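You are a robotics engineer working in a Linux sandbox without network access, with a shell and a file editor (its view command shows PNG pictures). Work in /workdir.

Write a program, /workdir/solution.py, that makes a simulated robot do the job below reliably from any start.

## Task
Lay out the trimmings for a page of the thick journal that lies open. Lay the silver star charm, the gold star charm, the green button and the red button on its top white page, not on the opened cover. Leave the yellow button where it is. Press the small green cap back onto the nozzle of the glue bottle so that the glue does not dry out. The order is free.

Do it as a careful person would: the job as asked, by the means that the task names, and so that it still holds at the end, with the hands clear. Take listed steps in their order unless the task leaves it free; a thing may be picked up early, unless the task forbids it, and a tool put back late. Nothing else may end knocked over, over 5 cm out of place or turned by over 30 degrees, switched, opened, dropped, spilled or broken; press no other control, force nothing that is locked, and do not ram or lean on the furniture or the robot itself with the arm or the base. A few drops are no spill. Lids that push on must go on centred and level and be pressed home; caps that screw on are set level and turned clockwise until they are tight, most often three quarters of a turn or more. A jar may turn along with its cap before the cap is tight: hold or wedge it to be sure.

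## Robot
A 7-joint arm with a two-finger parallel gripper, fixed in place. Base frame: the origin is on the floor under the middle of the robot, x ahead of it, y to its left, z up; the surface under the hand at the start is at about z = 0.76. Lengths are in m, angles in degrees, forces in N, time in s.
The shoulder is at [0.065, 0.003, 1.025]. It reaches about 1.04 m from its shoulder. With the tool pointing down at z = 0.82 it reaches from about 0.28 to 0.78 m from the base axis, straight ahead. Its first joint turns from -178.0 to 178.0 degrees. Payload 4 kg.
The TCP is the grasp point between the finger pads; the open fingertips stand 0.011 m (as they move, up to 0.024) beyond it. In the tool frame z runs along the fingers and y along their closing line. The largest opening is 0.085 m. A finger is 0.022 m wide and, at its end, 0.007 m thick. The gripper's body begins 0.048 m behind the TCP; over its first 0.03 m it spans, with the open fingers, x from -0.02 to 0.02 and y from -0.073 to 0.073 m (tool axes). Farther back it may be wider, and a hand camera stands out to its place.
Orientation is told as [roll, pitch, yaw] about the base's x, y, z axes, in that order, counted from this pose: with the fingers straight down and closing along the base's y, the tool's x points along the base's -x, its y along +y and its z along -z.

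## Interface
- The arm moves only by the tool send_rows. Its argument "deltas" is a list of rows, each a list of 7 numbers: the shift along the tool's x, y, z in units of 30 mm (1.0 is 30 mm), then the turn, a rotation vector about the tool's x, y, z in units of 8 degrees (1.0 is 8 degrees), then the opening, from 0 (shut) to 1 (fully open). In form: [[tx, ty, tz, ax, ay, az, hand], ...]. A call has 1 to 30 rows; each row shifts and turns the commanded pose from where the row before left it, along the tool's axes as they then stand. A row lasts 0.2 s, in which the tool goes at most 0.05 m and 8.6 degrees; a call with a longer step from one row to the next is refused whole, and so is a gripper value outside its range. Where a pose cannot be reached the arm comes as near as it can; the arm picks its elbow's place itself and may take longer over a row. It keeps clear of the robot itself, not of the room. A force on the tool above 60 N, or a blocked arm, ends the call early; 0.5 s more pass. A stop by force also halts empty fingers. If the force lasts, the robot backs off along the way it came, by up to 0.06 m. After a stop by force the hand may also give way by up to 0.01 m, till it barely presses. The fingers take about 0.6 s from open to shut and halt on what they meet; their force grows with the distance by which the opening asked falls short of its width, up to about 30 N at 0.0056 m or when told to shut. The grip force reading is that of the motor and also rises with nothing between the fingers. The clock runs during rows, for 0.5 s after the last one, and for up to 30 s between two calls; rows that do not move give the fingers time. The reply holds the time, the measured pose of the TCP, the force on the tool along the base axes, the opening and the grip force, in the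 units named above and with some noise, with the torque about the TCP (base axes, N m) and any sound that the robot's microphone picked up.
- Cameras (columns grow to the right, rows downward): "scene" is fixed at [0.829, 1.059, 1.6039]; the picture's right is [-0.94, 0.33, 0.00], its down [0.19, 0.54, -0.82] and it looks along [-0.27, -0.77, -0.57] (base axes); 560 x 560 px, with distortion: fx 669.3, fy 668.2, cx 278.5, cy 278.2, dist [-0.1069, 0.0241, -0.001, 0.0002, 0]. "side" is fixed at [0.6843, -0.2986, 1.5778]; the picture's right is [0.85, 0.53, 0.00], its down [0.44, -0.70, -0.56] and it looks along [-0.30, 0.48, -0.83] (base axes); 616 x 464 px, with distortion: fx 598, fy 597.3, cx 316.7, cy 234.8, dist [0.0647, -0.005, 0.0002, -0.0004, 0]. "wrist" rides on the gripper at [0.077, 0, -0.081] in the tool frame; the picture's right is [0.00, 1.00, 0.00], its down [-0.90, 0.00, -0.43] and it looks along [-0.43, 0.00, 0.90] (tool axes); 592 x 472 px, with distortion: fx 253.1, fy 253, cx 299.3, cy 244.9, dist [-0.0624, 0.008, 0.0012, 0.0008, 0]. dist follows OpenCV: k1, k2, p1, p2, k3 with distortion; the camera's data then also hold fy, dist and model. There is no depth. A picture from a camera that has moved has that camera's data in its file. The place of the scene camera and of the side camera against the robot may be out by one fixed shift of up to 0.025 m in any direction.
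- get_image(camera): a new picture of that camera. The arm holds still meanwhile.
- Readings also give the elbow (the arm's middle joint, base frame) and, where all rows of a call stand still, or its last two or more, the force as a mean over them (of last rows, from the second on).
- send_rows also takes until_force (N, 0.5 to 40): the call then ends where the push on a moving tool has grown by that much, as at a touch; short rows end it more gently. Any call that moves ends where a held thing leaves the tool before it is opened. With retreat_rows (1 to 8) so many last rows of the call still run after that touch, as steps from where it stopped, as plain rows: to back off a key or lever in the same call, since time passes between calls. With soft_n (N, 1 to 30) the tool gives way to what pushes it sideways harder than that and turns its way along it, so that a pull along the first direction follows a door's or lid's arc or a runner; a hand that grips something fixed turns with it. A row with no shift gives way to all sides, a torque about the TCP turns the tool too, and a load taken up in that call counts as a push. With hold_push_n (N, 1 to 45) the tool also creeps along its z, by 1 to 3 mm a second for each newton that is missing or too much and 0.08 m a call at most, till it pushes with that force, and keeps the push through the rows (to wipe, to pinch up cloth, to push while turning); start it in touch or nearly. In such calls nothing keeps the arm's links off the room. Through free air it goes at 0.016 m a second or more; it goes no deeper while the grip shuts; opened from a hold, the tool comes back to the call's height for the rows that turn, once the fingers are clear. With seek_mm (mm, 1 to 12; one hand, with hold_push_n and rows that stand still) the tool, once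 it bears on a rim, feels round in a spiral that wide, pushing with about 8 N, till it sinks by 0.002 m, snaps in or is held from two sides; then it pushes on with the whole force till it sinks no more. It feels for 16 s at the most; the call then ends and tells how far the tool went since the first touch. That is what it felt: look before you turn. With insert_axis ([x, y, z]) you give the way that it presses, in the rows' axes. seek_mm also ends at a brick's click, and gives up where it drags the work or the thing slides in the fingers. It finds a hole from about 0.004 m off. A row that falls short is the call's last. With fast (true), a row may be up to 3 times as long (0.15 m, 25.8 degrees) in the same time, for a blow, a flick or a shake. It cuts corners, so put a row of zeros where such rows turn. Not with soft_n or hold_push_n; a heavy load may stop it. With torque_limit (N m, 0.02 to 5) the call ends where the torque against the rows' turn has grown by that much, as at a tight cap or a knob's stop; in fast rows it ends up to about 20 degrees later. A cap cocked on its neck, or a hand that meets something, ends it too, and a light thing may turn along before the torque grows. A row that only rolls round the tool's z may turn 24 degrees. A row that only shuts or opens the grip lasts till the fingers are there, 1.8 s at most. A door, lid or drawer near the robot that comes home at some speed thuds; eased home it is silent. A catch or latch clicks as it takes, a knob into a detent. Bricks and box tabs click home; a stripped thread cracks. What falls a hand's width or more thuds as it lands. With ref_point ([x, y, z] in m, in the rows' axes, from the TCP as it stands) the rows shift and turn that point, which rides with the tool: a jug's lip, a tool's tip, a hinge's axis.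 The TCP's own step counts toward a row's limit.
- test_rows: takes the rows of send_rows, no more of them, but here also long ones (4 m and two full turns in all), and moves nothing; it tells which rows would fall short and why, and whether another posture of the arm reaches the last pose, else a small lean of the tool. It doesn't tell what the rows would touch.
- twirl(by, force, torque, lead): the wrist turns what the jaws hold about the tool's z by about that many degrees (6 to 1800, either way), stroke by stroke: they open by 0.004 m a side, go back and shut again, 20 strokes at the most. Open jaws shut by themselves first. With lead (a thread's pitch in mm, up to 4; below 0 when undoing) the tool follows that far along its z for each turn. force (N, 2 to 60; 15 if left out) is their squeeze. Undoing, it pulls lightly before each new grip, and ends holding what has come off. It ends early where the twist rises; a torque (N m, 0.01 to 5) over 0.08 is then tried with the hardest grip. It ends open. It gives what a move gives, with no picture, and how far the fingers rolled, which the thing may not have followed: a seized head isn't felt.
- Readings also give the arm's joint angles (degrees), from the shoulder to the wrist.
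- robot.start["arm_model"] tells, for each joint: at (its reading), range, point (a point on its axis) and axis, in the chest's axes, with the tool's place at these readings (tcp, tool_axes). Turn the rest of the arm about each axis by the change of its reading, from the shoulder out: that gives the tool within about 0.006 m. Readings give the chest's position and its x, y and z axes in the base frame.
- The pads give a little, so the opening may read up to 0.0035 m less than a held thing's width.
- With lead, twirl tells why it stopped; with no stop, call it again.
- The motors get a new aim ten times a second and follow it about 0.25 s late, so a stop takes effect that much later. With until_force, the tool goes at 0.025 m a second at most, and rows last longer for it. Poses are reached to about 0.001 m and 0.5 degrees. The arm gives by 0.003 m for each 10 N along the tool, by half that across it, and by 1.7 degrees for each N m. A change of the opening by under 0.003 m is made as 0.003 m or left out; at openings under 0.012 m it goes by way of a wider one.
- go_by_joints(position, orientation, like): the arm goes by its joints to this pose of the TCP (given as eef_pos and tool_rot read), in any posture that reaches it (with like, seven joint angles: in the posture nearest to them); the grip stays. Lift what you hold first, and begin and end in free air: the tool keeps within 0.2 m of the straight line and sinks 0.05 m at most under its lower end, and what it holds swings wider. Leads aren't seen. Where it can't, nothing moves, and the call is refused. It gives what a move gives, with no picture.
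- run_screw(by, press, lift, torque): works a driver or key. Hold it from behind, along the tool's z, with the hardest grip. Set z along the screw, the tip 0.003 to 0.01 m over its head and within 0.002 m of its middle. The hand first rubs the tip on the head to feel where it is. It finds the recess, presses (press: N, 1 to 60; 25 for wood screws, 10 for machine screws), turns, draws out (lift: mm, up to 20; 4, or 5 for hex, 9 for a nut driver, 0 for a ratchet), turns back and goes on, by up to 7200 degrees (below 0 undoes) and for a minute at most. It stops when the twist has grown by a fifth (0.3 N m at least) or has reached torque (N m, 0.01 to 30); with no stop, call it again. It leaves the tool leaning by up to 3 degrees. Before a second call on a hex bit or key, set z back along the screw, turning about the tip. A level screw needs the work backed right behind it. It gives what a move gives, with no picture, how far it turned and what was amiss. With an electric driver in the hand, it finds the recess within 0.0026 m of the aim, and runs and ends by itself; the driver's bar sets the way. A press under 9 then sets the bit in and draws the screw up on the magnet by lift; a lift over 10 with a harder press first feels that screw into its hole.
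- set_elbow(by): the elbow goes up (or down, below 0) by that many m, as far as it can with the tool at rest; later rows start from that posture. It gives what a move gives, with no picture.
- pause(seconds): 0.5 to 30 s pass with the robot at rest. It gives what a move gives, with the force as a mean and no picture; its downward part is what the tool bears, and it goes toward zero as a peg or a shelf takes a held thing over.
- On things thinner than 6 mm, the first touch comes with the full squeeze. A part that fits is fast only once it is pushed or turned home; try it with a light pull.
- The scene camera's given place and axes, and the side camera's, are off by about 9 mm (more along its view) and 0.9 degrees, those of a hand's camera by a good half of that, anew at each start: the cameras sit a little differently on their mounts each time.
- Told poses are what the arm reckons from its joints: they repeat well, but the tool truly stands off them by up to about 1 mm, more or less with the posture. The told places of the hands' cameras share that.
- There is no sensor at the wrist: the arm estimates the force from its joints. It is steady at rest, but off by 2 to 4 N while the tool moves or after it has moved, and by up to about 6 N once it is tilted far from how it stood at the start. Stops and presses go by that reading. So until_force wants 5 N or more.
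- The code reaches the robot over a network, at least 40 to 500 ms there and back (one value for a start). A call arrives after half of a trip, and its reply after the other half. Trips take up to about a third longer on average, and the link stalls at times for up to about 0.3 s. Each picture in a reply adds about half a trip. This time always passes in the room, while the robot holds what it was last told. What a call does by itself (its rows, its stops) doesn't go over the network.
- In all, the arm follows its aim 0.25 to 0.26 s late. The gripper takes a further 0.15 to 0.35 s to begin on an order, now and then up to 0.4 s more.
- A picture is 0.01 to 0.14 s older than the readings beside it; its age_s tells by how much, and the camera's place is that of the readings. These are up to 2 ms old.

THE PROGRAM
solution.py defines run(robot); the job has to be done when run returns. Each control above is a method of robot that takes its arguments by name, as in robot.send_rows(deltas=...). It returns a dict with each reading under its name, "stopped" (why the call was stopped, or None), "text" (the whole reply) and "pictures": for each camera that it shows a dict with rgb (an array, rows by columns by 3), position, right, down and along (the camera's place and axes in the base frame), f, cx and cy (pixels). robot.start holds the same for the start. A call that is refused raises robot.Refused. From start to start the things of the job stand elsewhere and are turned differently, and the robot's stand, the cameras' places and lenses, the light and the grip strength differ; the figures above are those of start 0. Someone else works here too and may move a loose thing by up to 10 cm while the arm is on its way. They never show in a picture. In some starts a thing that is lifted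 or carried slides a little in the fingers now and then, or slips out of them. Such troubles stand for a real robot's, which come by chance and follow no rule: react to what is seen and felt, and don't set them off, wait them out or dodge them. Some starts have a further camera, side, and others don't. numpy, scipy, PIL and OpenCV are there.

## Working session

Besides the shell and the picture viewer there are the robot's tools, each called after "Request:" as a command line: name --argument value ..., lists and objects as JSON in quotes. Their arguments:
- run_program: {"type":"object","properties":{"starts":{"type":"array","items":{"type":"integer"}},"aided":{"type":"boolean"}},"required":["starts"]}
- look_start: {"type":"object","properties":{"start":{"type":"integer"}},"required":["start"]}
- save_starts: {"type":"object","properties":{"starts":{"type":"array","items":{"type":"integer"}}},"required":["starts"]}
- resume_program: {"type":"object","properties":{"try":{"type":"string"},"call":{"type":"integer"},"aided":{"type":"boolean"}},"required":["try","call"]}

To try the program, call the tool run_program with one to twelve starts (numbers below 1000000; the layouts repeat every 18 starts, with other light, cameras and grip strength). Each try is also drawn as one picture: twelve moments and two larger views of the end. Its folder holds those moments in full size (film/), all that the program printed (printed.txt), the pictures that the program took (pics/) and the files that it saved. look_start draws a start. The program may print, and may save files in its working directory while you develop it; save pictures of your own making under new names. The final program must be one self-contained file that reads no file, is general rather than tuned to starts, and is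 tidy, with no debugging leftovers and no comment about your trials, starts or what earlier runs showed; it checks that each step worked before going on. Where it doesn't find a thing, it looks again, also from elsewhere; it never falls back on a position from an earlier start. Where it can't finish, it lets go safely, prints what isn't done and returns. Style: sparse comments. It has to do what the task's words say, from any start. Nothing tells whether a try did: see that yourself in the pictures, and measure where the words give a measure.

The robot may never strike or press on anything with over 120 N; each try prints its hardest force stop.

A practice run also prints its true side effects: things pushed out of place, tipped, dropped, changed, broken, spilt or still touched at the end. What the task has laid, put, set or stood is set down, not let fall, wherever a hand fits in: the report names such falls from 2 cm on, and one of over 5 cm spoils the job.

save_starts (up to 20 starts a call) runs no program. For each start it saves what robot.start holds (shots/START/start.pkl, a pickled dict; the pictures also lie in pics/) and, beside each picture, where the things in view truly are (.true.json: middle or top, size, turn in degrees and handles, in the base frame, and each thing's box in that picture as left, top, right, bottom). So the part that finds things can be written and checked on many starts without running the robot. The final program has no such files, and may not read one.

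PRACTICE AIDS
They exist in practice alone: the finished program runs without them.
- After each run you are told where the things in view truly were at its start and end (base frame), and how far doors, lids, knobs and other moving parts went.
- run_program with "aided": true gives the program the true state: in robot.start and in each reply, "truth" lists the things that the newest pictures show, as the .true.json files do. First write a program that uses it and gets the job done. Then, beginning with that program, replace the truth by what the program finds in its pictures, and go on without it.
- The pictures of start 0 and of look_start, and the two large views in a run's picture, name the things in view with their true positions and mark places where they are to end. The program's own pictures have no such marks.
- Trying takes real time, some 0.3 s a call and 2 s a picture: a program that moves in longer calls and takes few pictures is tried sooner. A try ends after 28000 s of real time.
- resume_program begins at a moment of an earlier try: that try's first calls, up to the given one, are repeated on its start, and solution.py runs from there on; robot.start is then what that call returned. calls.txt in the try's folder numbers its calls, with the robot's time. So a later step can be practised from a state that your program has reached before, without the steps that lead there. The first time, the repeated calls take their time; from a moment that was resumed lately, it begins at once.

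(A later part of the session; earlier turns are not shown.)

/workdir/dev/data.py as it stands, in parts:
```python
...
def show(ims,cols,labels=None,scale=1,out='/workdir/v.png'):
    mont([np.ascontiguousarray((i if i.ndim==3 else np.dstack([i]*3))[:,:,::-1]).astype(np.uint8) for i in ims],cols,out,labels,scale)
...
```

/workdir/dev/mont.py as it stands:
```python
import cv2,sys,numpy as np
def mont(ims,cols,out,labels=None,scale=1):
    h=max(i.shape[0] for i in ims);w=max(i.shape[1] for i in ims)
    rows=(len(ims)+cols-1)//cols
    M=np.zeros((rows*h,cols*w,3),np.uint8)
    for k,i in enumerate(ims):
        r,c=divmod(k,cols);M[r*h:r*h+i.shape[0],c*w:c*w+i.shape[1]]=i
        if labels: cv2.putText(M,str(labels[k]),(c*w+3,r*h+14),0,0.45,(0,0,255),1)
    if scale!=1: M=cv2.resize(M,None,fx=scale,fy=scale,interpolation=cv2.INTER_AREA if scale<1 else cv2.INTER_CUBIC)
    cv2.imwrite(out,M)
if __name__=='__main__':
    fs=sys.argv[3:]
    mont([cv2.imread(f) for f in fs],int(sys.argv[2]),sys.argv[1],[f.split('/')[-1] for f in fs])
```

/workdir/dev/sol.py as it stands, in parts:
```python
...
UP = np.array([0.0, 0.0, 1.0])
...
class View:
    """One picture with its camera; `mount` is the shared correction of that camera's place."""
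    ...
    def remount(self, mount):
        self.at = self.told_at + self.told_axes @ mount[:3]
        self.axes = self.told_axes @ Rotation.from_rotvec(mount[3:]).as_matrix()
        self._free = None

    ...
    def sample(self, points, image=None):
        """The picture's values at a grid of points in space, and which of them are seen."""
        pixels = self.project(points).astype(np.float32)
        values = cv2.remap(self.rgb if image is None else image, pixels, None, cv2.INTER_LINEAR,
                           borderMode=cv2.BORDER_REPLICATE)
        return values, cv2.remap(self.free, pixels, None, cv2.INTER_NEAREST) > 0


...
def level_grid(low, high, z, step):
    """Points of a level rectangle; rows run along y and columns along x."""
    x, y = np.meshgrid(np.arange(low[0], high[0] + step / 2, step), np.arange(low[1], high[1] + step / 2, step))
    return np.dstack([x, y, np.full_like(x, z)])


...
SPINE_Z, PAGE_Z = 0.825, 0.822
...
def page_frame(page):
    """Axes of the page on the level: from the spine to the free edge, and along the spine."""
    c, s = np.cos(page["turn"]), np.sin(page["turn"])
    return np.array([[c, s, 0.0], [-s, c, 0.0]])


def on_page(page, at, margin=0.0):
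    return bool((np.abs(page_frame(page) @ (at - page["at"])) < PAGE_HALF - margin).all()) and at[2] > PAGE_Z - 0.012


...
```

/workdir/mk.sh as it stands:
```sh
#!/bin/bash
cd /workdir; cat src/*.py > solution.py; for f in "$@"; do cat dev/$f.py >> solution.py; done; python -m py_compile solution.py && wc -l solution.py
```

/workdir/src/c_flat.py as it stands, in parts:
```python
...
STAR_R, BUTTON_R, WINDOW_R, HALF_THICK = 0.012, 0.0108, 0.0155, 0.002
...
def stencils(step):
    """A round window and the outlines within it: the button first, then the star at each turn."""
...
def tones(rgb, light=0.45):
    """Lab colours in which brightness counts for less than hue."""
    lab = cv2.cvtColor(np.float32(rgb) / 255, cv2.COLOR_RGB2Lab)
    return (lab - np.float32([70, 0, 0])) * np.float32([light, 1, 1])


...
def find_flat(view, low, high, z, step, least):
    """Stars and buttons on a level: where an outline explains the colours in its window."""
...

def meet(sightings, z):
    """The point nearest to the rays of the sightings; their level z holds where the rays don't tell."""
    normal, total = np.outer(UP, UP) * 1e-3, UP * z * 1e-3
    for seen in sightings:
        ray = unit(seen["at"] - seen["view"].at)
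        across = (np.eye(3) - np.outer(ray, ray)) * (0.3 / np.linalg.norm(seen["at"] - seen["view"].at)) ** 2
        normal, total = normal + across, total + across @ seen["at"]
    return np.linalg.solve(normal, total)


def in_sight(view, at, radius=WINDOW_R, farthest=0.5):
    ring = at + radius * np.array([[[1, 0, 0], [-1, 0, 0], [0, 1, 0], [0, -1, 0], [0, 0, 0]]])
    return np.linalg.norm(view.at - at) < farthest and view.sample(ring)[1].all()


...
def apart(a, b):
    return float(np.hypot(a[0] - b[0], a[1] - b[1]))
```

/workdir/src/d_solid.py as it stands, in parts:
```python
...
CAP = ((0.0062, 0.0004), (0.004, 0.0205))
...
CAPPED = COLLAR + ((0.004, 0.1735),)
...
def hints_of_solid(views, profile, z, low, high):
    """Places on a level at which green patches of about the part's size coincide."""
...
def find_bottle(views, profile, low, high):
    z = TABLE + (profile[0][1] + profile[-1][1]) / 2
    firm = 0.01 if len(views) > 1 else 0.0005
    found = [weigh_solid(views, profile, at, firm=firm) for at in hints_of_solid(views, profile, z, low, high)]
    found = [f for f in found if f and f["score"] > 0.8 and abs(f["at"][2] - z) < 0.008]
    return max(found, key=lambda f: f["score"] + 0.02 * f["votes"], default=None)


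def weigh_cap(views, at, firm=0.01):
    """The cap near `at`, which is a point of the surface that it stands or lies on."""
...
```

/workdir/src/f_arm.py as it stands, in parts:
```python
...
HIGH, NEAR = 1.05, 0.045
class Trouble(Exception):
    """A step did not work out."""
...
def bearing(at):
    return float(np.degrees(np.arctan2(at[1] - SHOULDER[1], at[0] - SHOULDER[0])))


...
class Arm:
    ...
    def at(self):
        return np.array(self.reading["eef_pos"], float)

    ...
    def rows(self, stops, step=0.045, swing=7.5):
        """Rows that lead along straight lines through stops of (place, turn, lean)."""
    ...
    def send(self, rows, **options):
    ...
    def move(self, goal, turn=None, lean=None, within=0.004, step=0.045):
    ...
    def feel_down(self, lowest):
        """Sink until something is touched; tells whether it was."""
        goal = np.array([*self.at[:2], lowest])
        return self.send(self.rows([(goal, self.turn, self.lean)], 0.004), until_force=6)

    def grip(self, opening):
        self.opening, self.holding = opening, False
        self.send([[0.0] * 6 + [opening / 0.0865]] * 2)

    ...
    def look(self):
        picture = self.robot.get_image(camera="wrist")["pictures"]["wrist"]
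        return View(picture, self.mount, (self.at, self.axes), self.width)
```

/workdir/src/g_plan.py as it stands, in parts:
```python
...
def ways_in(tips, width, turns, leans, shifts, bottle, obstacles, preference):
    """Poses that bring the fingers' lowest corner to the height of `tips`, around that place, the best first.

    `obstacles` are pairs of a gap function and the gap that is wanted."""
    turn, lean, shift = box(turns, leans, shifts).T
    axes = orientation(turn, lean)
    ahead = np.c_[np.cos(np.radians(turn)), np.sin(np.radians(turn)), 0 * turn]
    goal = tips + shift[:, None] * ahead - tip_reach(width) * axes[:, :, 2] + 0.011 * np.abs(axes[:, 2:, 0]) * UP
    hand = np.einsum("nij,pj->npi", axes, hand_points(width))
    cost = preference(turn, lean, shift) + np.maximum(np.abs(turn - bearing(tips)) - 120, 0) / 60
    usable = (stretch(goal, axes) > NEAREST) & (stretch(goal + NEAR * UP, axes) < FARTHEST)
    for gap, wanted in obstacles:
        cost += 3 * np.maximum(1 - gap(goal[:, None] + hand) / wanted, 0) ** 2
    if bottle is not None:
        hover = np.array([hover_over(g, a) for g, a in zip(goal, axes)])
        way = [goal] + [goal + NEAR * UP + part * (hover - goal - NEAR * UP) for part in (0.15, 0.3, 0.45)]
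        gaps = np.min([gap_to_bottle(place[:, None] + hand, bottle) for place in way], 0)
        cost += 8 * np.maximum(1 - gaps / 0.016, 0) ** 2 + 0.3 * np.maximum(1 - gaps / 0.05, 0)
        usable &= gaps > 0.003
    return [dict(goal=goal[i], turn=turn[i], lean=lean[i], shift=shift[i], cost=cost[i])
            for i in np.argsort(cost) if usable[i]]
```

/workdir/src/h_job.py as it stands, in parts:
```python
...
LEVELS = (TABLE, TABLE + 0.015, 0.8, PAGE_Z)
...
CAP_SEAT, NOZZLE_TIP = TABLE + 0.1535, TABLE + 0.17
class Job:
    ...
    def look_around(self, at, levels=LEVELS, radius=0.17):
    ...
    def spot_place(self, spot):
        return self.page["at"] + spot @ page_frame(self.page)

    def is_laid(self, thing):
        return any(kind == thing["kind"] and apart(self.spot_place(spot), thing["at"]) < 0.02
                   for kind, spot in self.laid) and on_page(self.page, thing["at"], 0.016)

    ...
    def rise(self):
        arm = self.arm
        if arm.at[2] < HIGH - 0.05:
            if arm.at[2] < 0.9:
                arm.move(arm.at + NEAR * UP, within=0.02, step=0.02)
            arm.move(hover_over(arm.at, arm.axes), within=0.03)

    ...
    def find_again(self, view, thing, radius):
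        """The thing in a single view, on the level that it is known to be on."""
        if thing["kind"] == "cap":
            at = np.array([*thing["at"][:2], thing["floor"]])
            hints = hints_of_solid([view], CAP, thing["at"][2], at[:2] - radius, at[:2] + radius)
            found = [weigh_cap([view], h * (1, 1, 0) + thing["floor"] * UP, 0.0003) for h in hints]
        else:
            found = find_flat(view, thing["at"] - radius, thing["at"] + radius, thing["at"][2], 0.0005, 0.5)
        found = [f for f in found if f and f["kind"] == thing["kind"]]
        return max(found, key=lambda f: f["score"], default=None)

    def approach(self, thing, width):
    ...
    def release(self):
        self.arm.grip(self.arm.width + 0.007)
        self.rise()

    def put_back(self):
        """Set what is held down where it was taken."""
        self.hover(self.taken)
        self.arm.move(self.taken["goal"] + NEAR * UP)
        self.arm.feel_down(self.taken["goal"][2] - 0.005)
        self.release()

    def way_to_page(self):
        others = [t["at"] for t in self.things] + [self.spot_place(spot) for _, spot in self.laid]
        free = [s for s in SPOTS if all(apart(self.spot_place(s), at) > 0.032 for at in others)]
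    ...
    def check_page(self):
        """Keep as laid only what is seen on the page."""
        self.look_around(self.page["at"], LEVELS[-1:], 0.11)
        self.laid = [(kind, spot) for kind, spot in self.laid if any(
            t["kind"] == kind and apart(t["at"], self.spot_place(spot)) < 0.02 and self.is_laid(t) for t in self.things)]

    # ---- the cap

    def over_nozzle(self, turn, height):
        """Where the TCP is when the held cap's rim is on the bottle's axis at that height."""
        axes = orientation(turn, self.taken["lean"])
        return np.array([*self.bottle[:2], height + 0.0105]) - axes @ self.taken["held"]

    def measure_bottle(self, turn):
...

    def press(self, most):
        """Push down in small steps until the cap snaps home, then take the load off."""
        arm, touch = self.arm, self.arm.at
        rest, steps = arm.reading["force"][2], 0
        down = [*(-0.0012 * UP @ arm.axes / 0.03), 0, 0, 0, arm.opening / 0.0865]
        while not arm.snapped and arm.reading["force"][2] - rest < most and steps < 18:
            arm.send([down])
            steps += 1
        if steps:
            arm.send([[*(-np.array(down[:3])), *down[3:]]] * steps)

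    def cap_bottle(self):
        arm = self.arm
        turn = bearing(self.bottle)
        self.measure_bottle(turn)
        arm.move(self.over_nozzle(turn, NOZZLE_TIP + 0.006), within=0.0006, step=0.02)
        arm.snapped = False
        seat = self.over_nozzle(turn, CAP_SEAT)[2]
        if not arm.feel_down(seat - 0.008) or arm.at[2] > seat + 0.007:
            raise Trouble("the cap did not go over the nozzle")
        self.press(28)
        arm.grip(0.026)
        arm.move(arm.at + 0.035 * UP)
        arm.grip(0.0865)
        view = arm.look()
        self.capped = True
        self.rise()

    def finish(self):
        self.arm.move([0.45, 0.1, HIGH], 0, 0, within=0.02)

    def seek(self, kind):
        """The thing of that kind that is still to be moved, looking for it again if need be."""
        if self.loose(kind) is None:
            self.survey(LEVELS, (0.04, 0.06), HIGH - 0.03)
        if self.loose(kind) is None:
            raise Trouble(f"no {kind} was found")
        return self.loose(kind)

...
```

View /workdir/runs/008_start0/film.png

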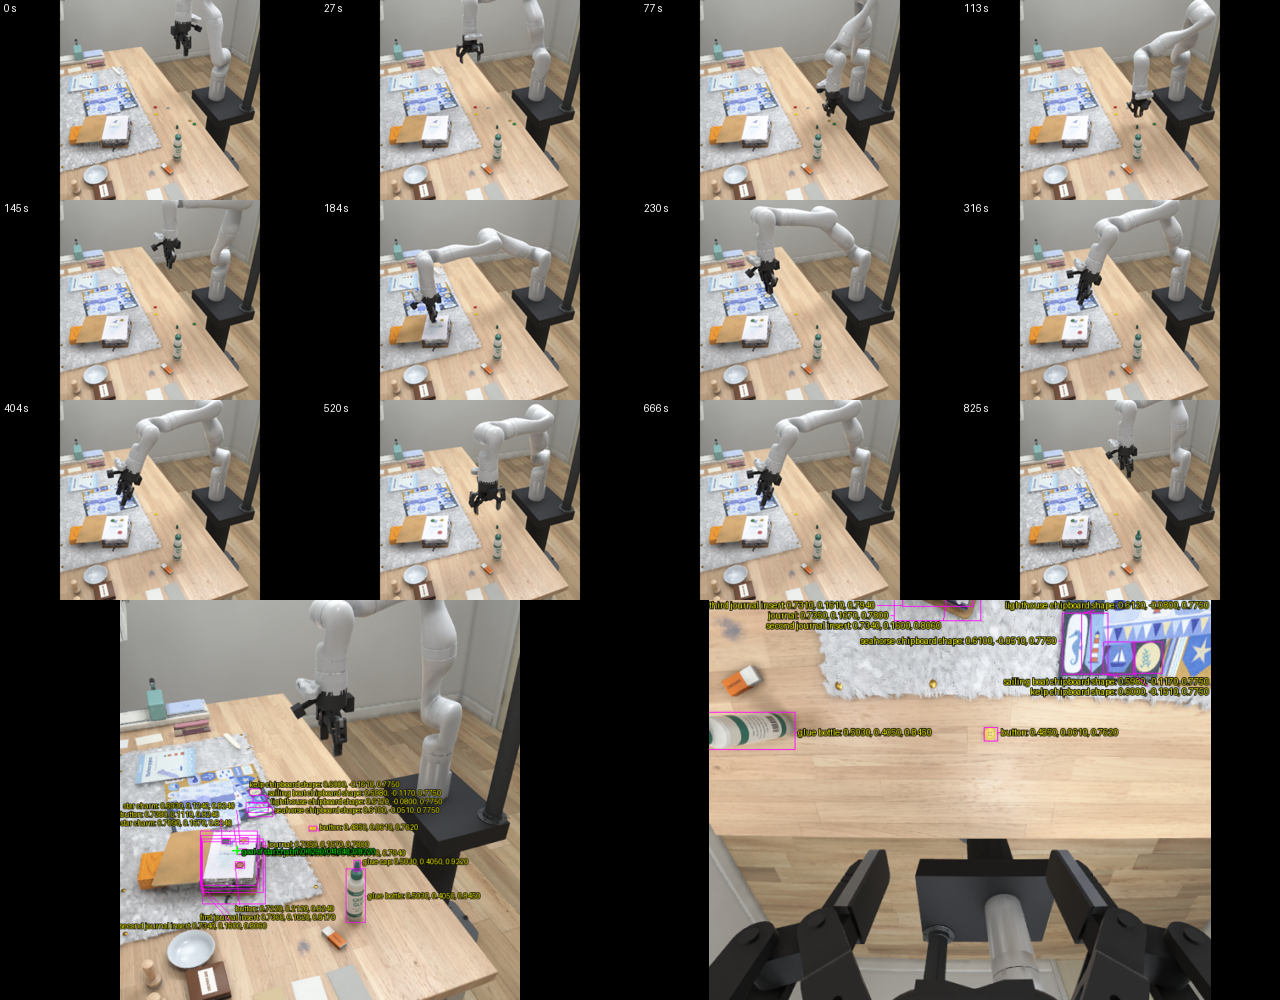

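```bash
cd /workdir; cat >> dev/data.py <<'E'
def load(run):
    d=glob.glob(f'/workdir/runs/{run}*')[0]; V=[]
    L=pickle.load(open(d+'/views.pkl','rb'))
    for r in L:
        v=S.View.__new__(S.View); v.__dict__.update({k:r[k] for k in r if k!='mount'}); v.blobs=None; v.remount(L[-1]['mount']); V.append(v)
    return V
E
grep -B1 -E "again|^page" runs/008_start0/log.txt | grep -E "look|again" | head -20 | tr '\n' ' '; cat > dev/t1.py <<'E'
from data import *
V=load('008')
low=[i for i,v in enumerate(V) if v.tool[0][2]<0.9]
print(low)
ims=[];lab=[]
for i in low[:8]:
    v=V[i]; im=v.rgb.copy(); c,_=cv2.findContours(1-v.free,cv2.RETR_EXTERNAL,cv2.CHAIN_APPROX_NONE); cv2.drawContours(im,c,-1,(255,0,255),1)
    ims.append(cv2.resize(im[200:360,220:380],None,fx=2,fy=2)); lab.append(i)
p=np.array([0.7077,0.1653,0.8238])
for i,v in enumerate(V[:60]):
    if i>28 and S.in_sight(v,p,farthest=0.4) and len(ims)<20:
        g=S.level_grid(p-0.064,p+0.064,p[2],0.0004); ims.append(v.sample(g)[0]); f=S.find_flat(v,p-0.003,p+0.003,p[2],0.0006,0.2); lab.append(f"{i} {[(x['kind'],round(x['score'],2)) for x in f]}")
show(ims,5,lab)
E
cd dev; python t1.py
```

```text
   look 10    look 12   again star None    look 17   again star ([0.0, -0.5, 0.0], 0.88)    look 20   again star ([-0.5, 1.0, 0.0], 0.72)    look 23   again green button ([0.0, -0.5, 0.0], 0.57)    look 26   again red button None    look 31   again red button ([0.0, -0.5, 0.0], 0.68)    look 35    look 46    look 48   again star None    look 51    look 62    look 64 [12, 17, 20, 23, 26, 31, 48, 64, 80, 96, 112, 128, 133]
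```

View /workdir/v.png

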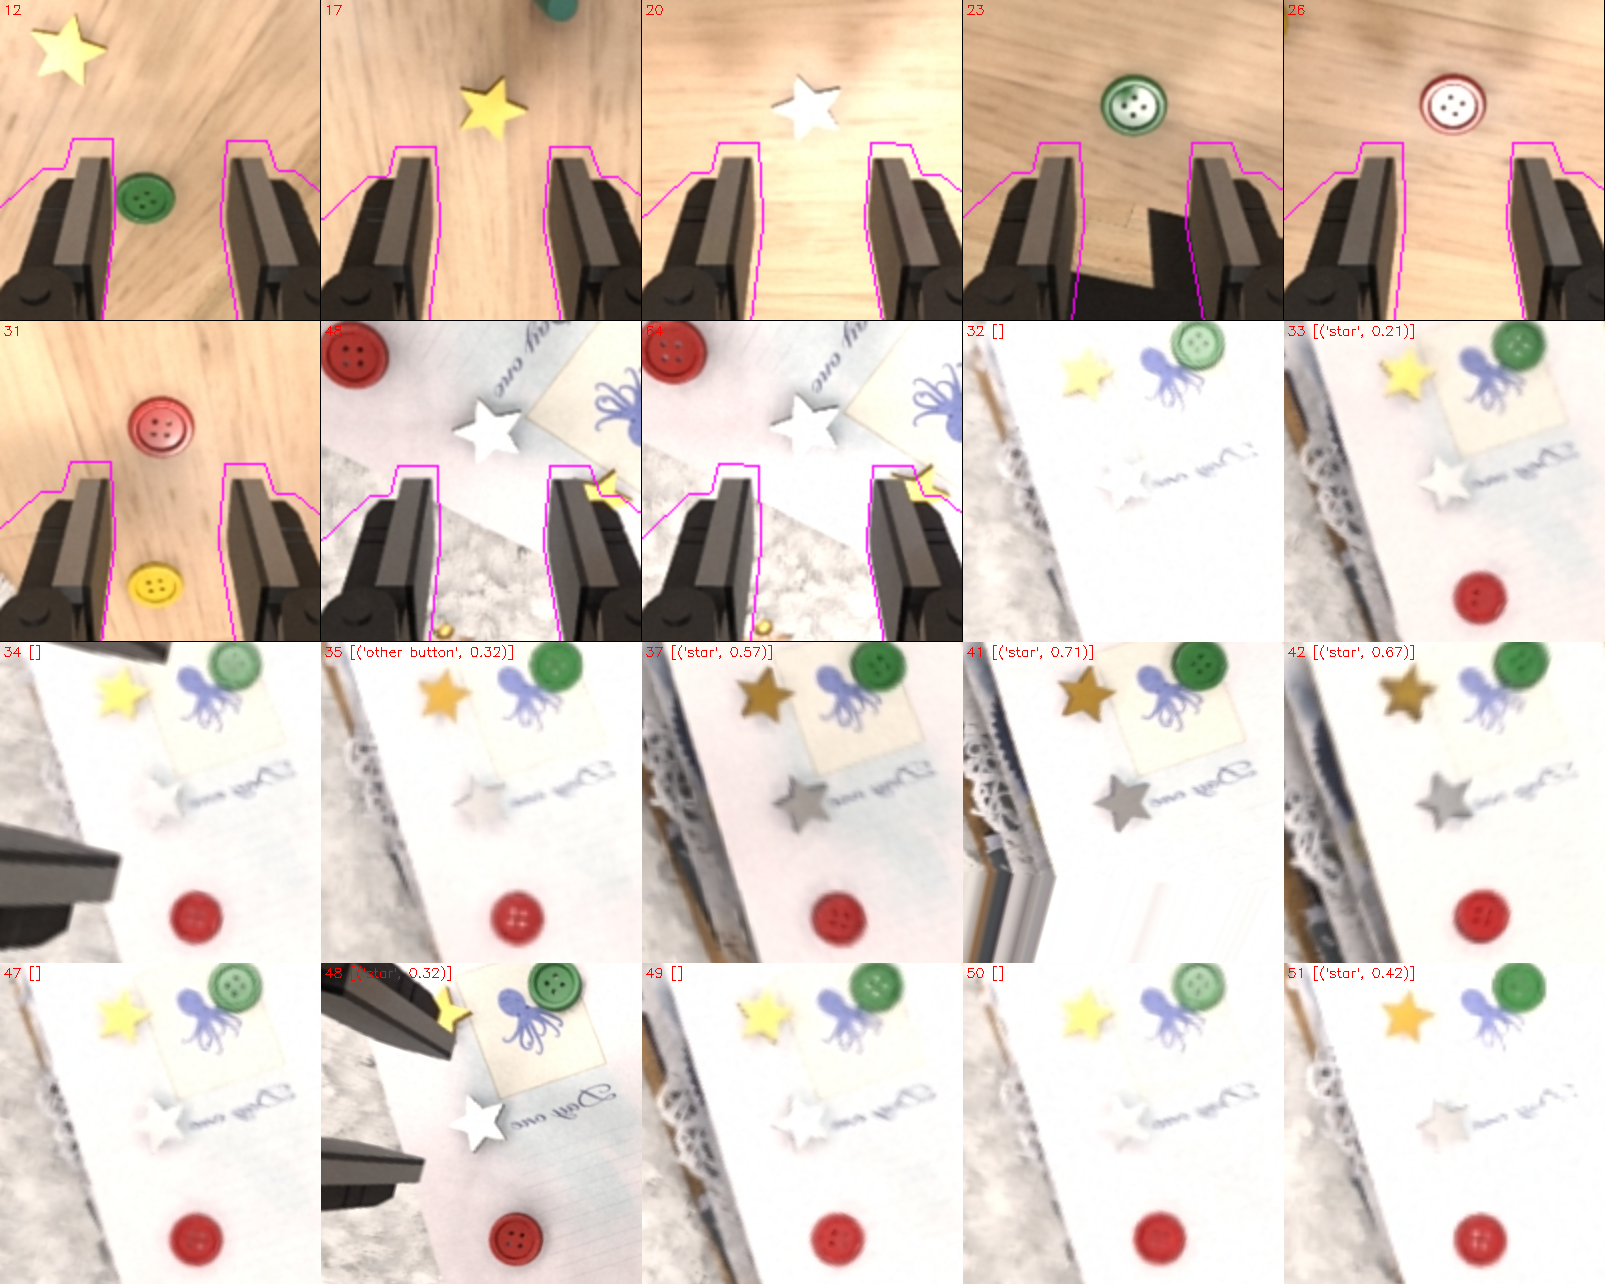

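```bash
cd /workdir; python - <<'E'
p='/workdir/src/c_flat.py'; s=open(p).read()
s=s.replace('''def meet(sightings, z):''','''def edge_directions(image):
    """Per pixel, the edge's direction as a doubled-angle vector, and its energy."""
    gx, gy = (np.atleast_3d(cv2.Sobel(image, cv2.CV_32F, dx, 1 - dx, scale=0.125)) for dx in (1, 0))
    return np.dstack([(gx * gx - gy * gy).sum(2), (2 * gx * gy).sum(2)]), (gx * gx + gy * gy).sum(2)


def find_outline(view, kind, at, radius):
    """A star or button in a close view, by its outline alone, which glare leaves intact."""
    step = 0.0004
    _, shapes, _, turns = stencils(step)
    grid = level_grid(at[:2] - radius - WINDOW_R, at[:2] + radius + WINDOW_R, at[2], step)
    rgb, seen = view.sample(grid)
    directions, energy = edge_directions(cv2.GaussianBlur(tones(rgb, 1.0), (0, 0), 0.8))
    directions *= (seen / (energy + 0.6))[:, :, None]
    fits = []
    for shape in shapes[1:] if kind == "star" else shapes[:1]:
        wanted, weight = edge_directions(cv2.GaussianBlur(shape, (0, 0), 0.8))
        fits.append(cv2.matchTemplate(directions, wanted / weight.sum(), cv2.TM_CCORR))
    best = np.max(fits, 0)
    cells = np.argwhere(best >= best.max() - 0.05 * abs(best.max())).mean(0) + len(shapes[0]) // 2
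    return dict(kind=kind, at=grid[0, 0] + step * np.array([cells[1], cells[0], 0]), score=float(best.max()))


def meet(sightings, z):''')
open(p,'w').write(s)
E
cat > dev/t1.py <<'E'
from data import *
import time
V=load('008')
for i,k,p in ((12,'star',(0.3294,0.1787,0.762)),(12,'b',(0.3196,0.2142,0.762)),(17,'star',(0.4007,0.1727,0.762)),(20,'star',(0.4006,0.0271,0.762)),(23,'b',(0.3196,0.2142,0.762)),(26,'b',(0.4684,-0.0043,0.762)),(31,'b',(0.4685,-0.0039,0.762)),(48,'star',(0.7077,0.1653,0.8238)),(64,'star',(0.7077,0.1653,0.8238)),(48,'star',(0.7377,0.1353,0.8238)),(48,'star',(0.727,0.16,0.8238)),(48,'b',(0.7377,0.1353,0.8238)),(48,'star',(0.66,0.18,0.775)),(48,'b',(0.66,0.18,0.775)),(48,'b',(0.7077,0.1653,0.8238)),(26,'star',(0.4684,-0.0043,0.762))):
    t=time.time(); f=S.find_outline(V[i],k,np.array(p),0.008); print(i,k,round(f['score'],2),(f['at']-p)*1000,round(time.time()-t,2))
print([round(S.find_outline(V[i],'star',np.array((0.7077,0.1653,0.8238)),0.004)['score'],2) for i in (32,33,34,35,37,41,42,47,49,50,51)])
print([round(S.find_outline(V[i],'star',np.array((0.75,0.2,0.8238)),0.004)['score'],2) for i in (32,33,34,35,37,41,42,47,49,50,51)])
E
cd dev; python t1.py; grep -A28 "again cap" ../runs/008_start0/log.txt | cut -c1-220
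```

```text
12 star 0.12 [-7.9 -2.7  0. ] 0.21
12 b 0.92 [-0.7364 -0.0091  0.    ] 0.01
17 star 0.9 [ 0.1667 -0.7667  0.    ] 0.05
20 star 0.83 [-0.9  1.1  0. ] 0.05
23 b 0.97 [-0.0524 -0.4714  0.    ] 0.01
26 b 0.94 [-0.508 -0.108  0.   ] 0.01
31 b 0.94 [-0.14  0.66  0.  ] 0.01
48 star 0.84 [-1.3 -0.1  0. ] 0.05
64 star 0.7 [-1.3  0.1  0. ] 0.05
48 star 0.22 [-3.3667 -8.1667  0.    ] 0.05
48 star 0.23 [-7.74 -0.82  0.  ] 0.05
48 b 0.28 [ 6.3667 -1.9444  0.    ] 0.01
48 star 0.05 [ 7.5 -1.9  0. ] 0.05
48 b 0.14 [ 8.1 -8.3  0. ] 0.01
48 b 0.2 [-0.5 -0.5  0. ] 0.01
26 star 0.18 [-6.7 -6.9  0. ] 0.06
[0.33, 0.69, 0.42, 0.35, 0.64, 0.74, 0.69, 0.59, 0.56, 0.36, 0.38]
[0.02, 0.03, 0.04, 0.04, 0.03, 0.02, 0.02, 0.03, 0.03, 0.04, 0.02]
  again cap ([-0.1, -0.1, 0.0], 0.96)
    send 2  at [0.42, 0.2107, 0.8107] turn 114 lean 0.1 w 0.0216 F [-0.6, 0.4, 0.2] q [22, 34, -12, 110, 11, 36, 73] t 788.9  
    send 6 {'until_force': 6} at [0.4204, 0.2103, 0.7895] turn 114 lean 0.1 w 0.0216 F [-1.6, 2.3, -1.7] q [22, 37, -11, 111, 12, 33, 73] t 790.8  
    send 2  at [0.4204, 0.2104, 0.7895] turn 114 lean -0.3 w 0.0115 F [1.1, -0.6, 0.1] q [23, 37, -11, 111, 12, 33, 72] t 792.3  
    send 3  at [0.4205, 0.2102, 0.8344] turn 114 lean 0.1 w 0.0115 F [0.3, -0.4, -3.9] q [21, 32, -13, 109, 11, 40, 74] t 793.6  
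    send 5  at [0.4194, 0.2112, 1.0492] turn 114 lean 0.1 w 0.0115 F [-1.3, -0.3, -0.4] q [18, 16, -16, 88, 4, 77, 80] t 796.0  
DONE pick ['star', 'green button', 'red button'] False
    send 5  at [0.5049, 0.405, 0.9835] turn 132 lean 0.0 w 0.0115 F [-0.6, -1.3, -0.7] q [34, 45, -19, 53, 13, 84, 83] t 797.7  
   look 134
    send 12  at [0.5044, 0.4022, 0.9856] turn 42 lean -0.2 w 0.0115 F [0.0, 0.9, -0.2] q [43, 43, 2, 53, -1, 84, 1] t 801.1  
   look 135
  bottle True [0.504, 0.4045, 0.899]
    send 2  at [0.5043, 0.4044, 0.9656] turn 42 lean -0.2 w 0.0115 F [1.1, -0.8, -0.4] q [43, 44, 2, 56, -1, 81, 1] t 802.5  
    send 1  at [0.5042, 0.4041, 0.9654] turn 42 lean -0.2 w 0.0115 F [0.0, -0.3, -0.2] q [43, 44, 2, 56, -1, 80, 1] t 803.4  
    send 8 {'until_force': 6} at [0.5036, 0.404, 0.9425] turn 42 lean 0.0 w 0.0115 F [0.1, -0.3, -0.2] q [43, 44, 2, 59, -1, 76, 1] t 805.9 stopped in row 8: the force on the tool changed by as much as was aske 
    send 1  at [0.5036, 0.4041, 0.9424] turn 42 lean 0.1 w 0.0115 F [-0.1, -0.2, 1.1] q [43, 44, 2, 59, -1, 76, 1] t 806.8  
    send 1  at [0.5036, 0.4041, 0.9424] turn 42 lean 0.1 w 0.0115 F [-0.3, -0.4, 2.8] q [43, 44, 2, 59, -1, 76, 1] t 807.6  
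    send 1  at [0.5037, 0.404, 0.9423] turn 43 lean 0.3 w 0.0115 F [0.0, 0.6, 5.0] q [43, 44, 1, 60, -1, 76, 1] t 808.6  
    send 1  at [0.5041, 0.4043, 0.9423] turn 42 lean 0.3 w 0.0115 F [-1.3, -0.1, 6.5] q [43, 44, 1, 59, -1, 76, 1] t 809.5  
    send 1  at [0.504, 0.4043, 0.9423] turn 42 lean 0.4 w 0.0115 F [-0.4, -1.1, 7.0] q [43, 44, 1, 60, -1, 76, 1] t 810.3  
    send 1  at [0.5041, 0.4043, 0.9422] turn 43 lean 0.4 w 0.0115 F [-1.4, -1.0, 8.5] q [43, 44, 1, 60, -1, 76, 1] t 811.2  
    send 1  at [0.5041, 0.4043, 0.9422] turn 43 lean 0.5 w 0.0115 F [-1.0, -1.4, 9.8] q [43, 44, 1, 60, -1, 76, 1] t 812.1  
    send 1  at [0.5042, 0.4042, 0.941] turn 43 lean 0.5 w 0.0115 F [-1.3, -1.7, 9.7] q [43, 44, 1, 60, -1, 76, 1] t 813.0  : snap
    send 8  at [0.5035, 0.4037, 0.9432] turn 42 lean 0.0 w 0.0115 F [-0.4, 0.9, -4.1] q [43, 44, 1, 59, -1, 76, 1] t 816.2  
    send 2  at [0.5036, 0.4037, 0.9427] turn 42 lean 0.0 w 0.026 F [0.8, 0.0, 0.1] q [43, 44, 1, 59, -1, 76, 1] t 818.5  
    send 1  at [0.5034, 0.4036, 0.977] turn 42 lean 0.0 w 0.026 F [-1.0, 0.2, -2.0] q [43, 43, 1, 55, -1, 82, 1] t 819.3  
    send 2  at [0.5026, 0.4036, 0.9777] turn 43 lean -0.2 w 0.0853 F [0.2, 0.5, -1.0] q [43, 43, 1, 55, -1, 82, 1] t 821.0  
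   look 136
    send 2  at [0.5034, 0.4033, 1.0501] turn 43 lean -0.1 w 0.0853 F [-0.1, 0.7, -1.2] q [43, 43, 1, 42, -1, 95, 1] t 822.4  
```

```bash
cd /workdir; python - <<'E'
p='/workdir/src/h_job.py'; s=open(p).read()
s=s.replace('''        if thing["kind"] == "cap":
            at = np.array([*thing["at"][:2], thing["floor"]])
            hints = hints_of_solid([view], CAP, thing["at"][2], at[:2] - radius, at[:2] + radius)
            found = [weigh_cap([view], h * (1, 1, 0) + thing["floor"] * UP, 0.0003) for h in hints]
        else:
            found = find_flat(view, thing["at"] - radius, thing["at"] + radius, thing["at"][2], 0.0005, 0.5)
        found = [f for f in found if f and f["kind"] == thing["kind"]]
        return max(found, key=lambda f: f["score"], default=None)
''','''        at = thing["at"]
        if thing["kind"] != "cap":
            found = find_outline(view, thing["kind"], at, radius)
            return found if found["score"] > 0.45 else None
        hints = hints_of_solid([view], CAP, at[2], at[:2] - radius, at[:2] + radius)
        found = [weigh_cap([view], np.array([*hint[:2], thing["floor"]]), 0.0003) for hint in hints]
        return max(filter(None, found), key=lambda f: f["score"], default=None)
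''')
s=s.replace('''        self.release()
        self.laid.append((self.taken["kind"], spot))
        self.things.append(dict(kind=self.taken["kind"], at=self.spot_place(spot) + HALF_THICK * UP, floor=PAGE_Z, score=0))
''','''        floor = PAGE_Z + arm.at[2] - way["goal"][2]
        thing = dict(kind=self.taken["kind"], at=np.array([*way["tips"][:2], floor + HALF_THICK]), floor=floor, score=0)
        arm.grip(0.029)
        arm.move(way["goal"] + NEAR * UP, step=0.02)
        seen = self.find_again(arm.look(), thing, 0.012)
        self.rise()
        if seen is None or not on_page(self.page, seen["at"], 0.016):
            raise Trouble("it is not seen on the page")
        self.laid.append((thing["kind"], page_frame(self.page) @ (seen["at"] - self.page["at"])))
''')
s=s.replace('''        self.look_around(self.page["at"], LEVELS[-1:], 0.11)
        self.laid = [(kind, spot) for kind, spot in self.laid if any(
            t["kind"] == kind and apart(t["at"], self.spot_place(spot)) < 0.02 and self.is_laid(t) for t in self.things)]
''','''        self.look_around(self.page["at"], LEVELS[-1:], 0.11)

        def seen(kind, spot):
            at = self.spot_place(spot) + 0.003 * UP
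            return any(find_outline(view, kind, at, 0.008)["score"] > 0.3 for view in self.views[-3:])

        self.laid = [laid for laid in self.laid if seen(*laid)]
''')
a=s.index('    def press(self, most):'); b=s.index('    def finish(self):')
s=s[:a]+'''    def press(self, most):
        """Push straight down in small steps until the cap snaps home, then take the load off."""
        arm, touch, pushed = self.arm, self.arm.at, np.zeros(3)
        rest = arm.reading["force"][2]
        while not arm.snapped and arm.reading["force"][2] - rest < most and touch[2] - arm.at[2] < 0.006 \\
                and pushed[2] > -0.06:
            step = 0.6 * (touch - arm.at) * (1, 1, 0) - 0.002 * UP
            pushed += step
            arm.send(arm.rows([(arm.at + step, arm.turn, arm.lean)]))
        if pushed.any():
            arm.send(arm.rows([(arm.at - pushed + (arm.at - touch), arm.turn, arm.lean)], 0.005))

    def cap_is_on(self):
        """Look at the nozzle from close above, with the fingers open."""
        arm = self.arm
        arm.move(arm.at + 0.04 * UP, step=0.02)
        arm.grip(0.0865)
        return find_bottle([arm.look()], CAPPED, self.bottle[:2] - 0.02, self.bottle[:2] + 0.02) is not None

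    def cap_bottle(self):
        arm = self.arm
        turn = bearing(self.bottle)
        self.measure_bottle(turn)
        arm.move(self.over_nozzle(turn, NOZZLE_TIP + 0.006), within=0.0006, step=0.02)
        arm.snapped = False
        seat = self.over_nozzle(turn, CAP_SEAT)[2]
        if not arm.feel_down(seat - 0.012) or arm.at[2] > seat + 0.008:
            raise Trouble("the cap did not go over the nozzle")
        self.press(26)
        arm.grip(0.026)
        self.capped = self.cap_is_on()
        if not self.capped:
            raise Trouble("the cap is not seen on the nozzle")
        if not arm.snapped:
            print("no snap")
        self.rise()

'''+s[b:]
open(p,'w').write(s)
p='/workdir/src/g_plan.py'; s=open(p).read()
s=s.replace("dict(goal=goal[i], turn","dict(tips=tips, goal=goal[i], turn")
open(p,'w').write(s)
E
./mk.sh hook
```

```text
1122 solution.py
```

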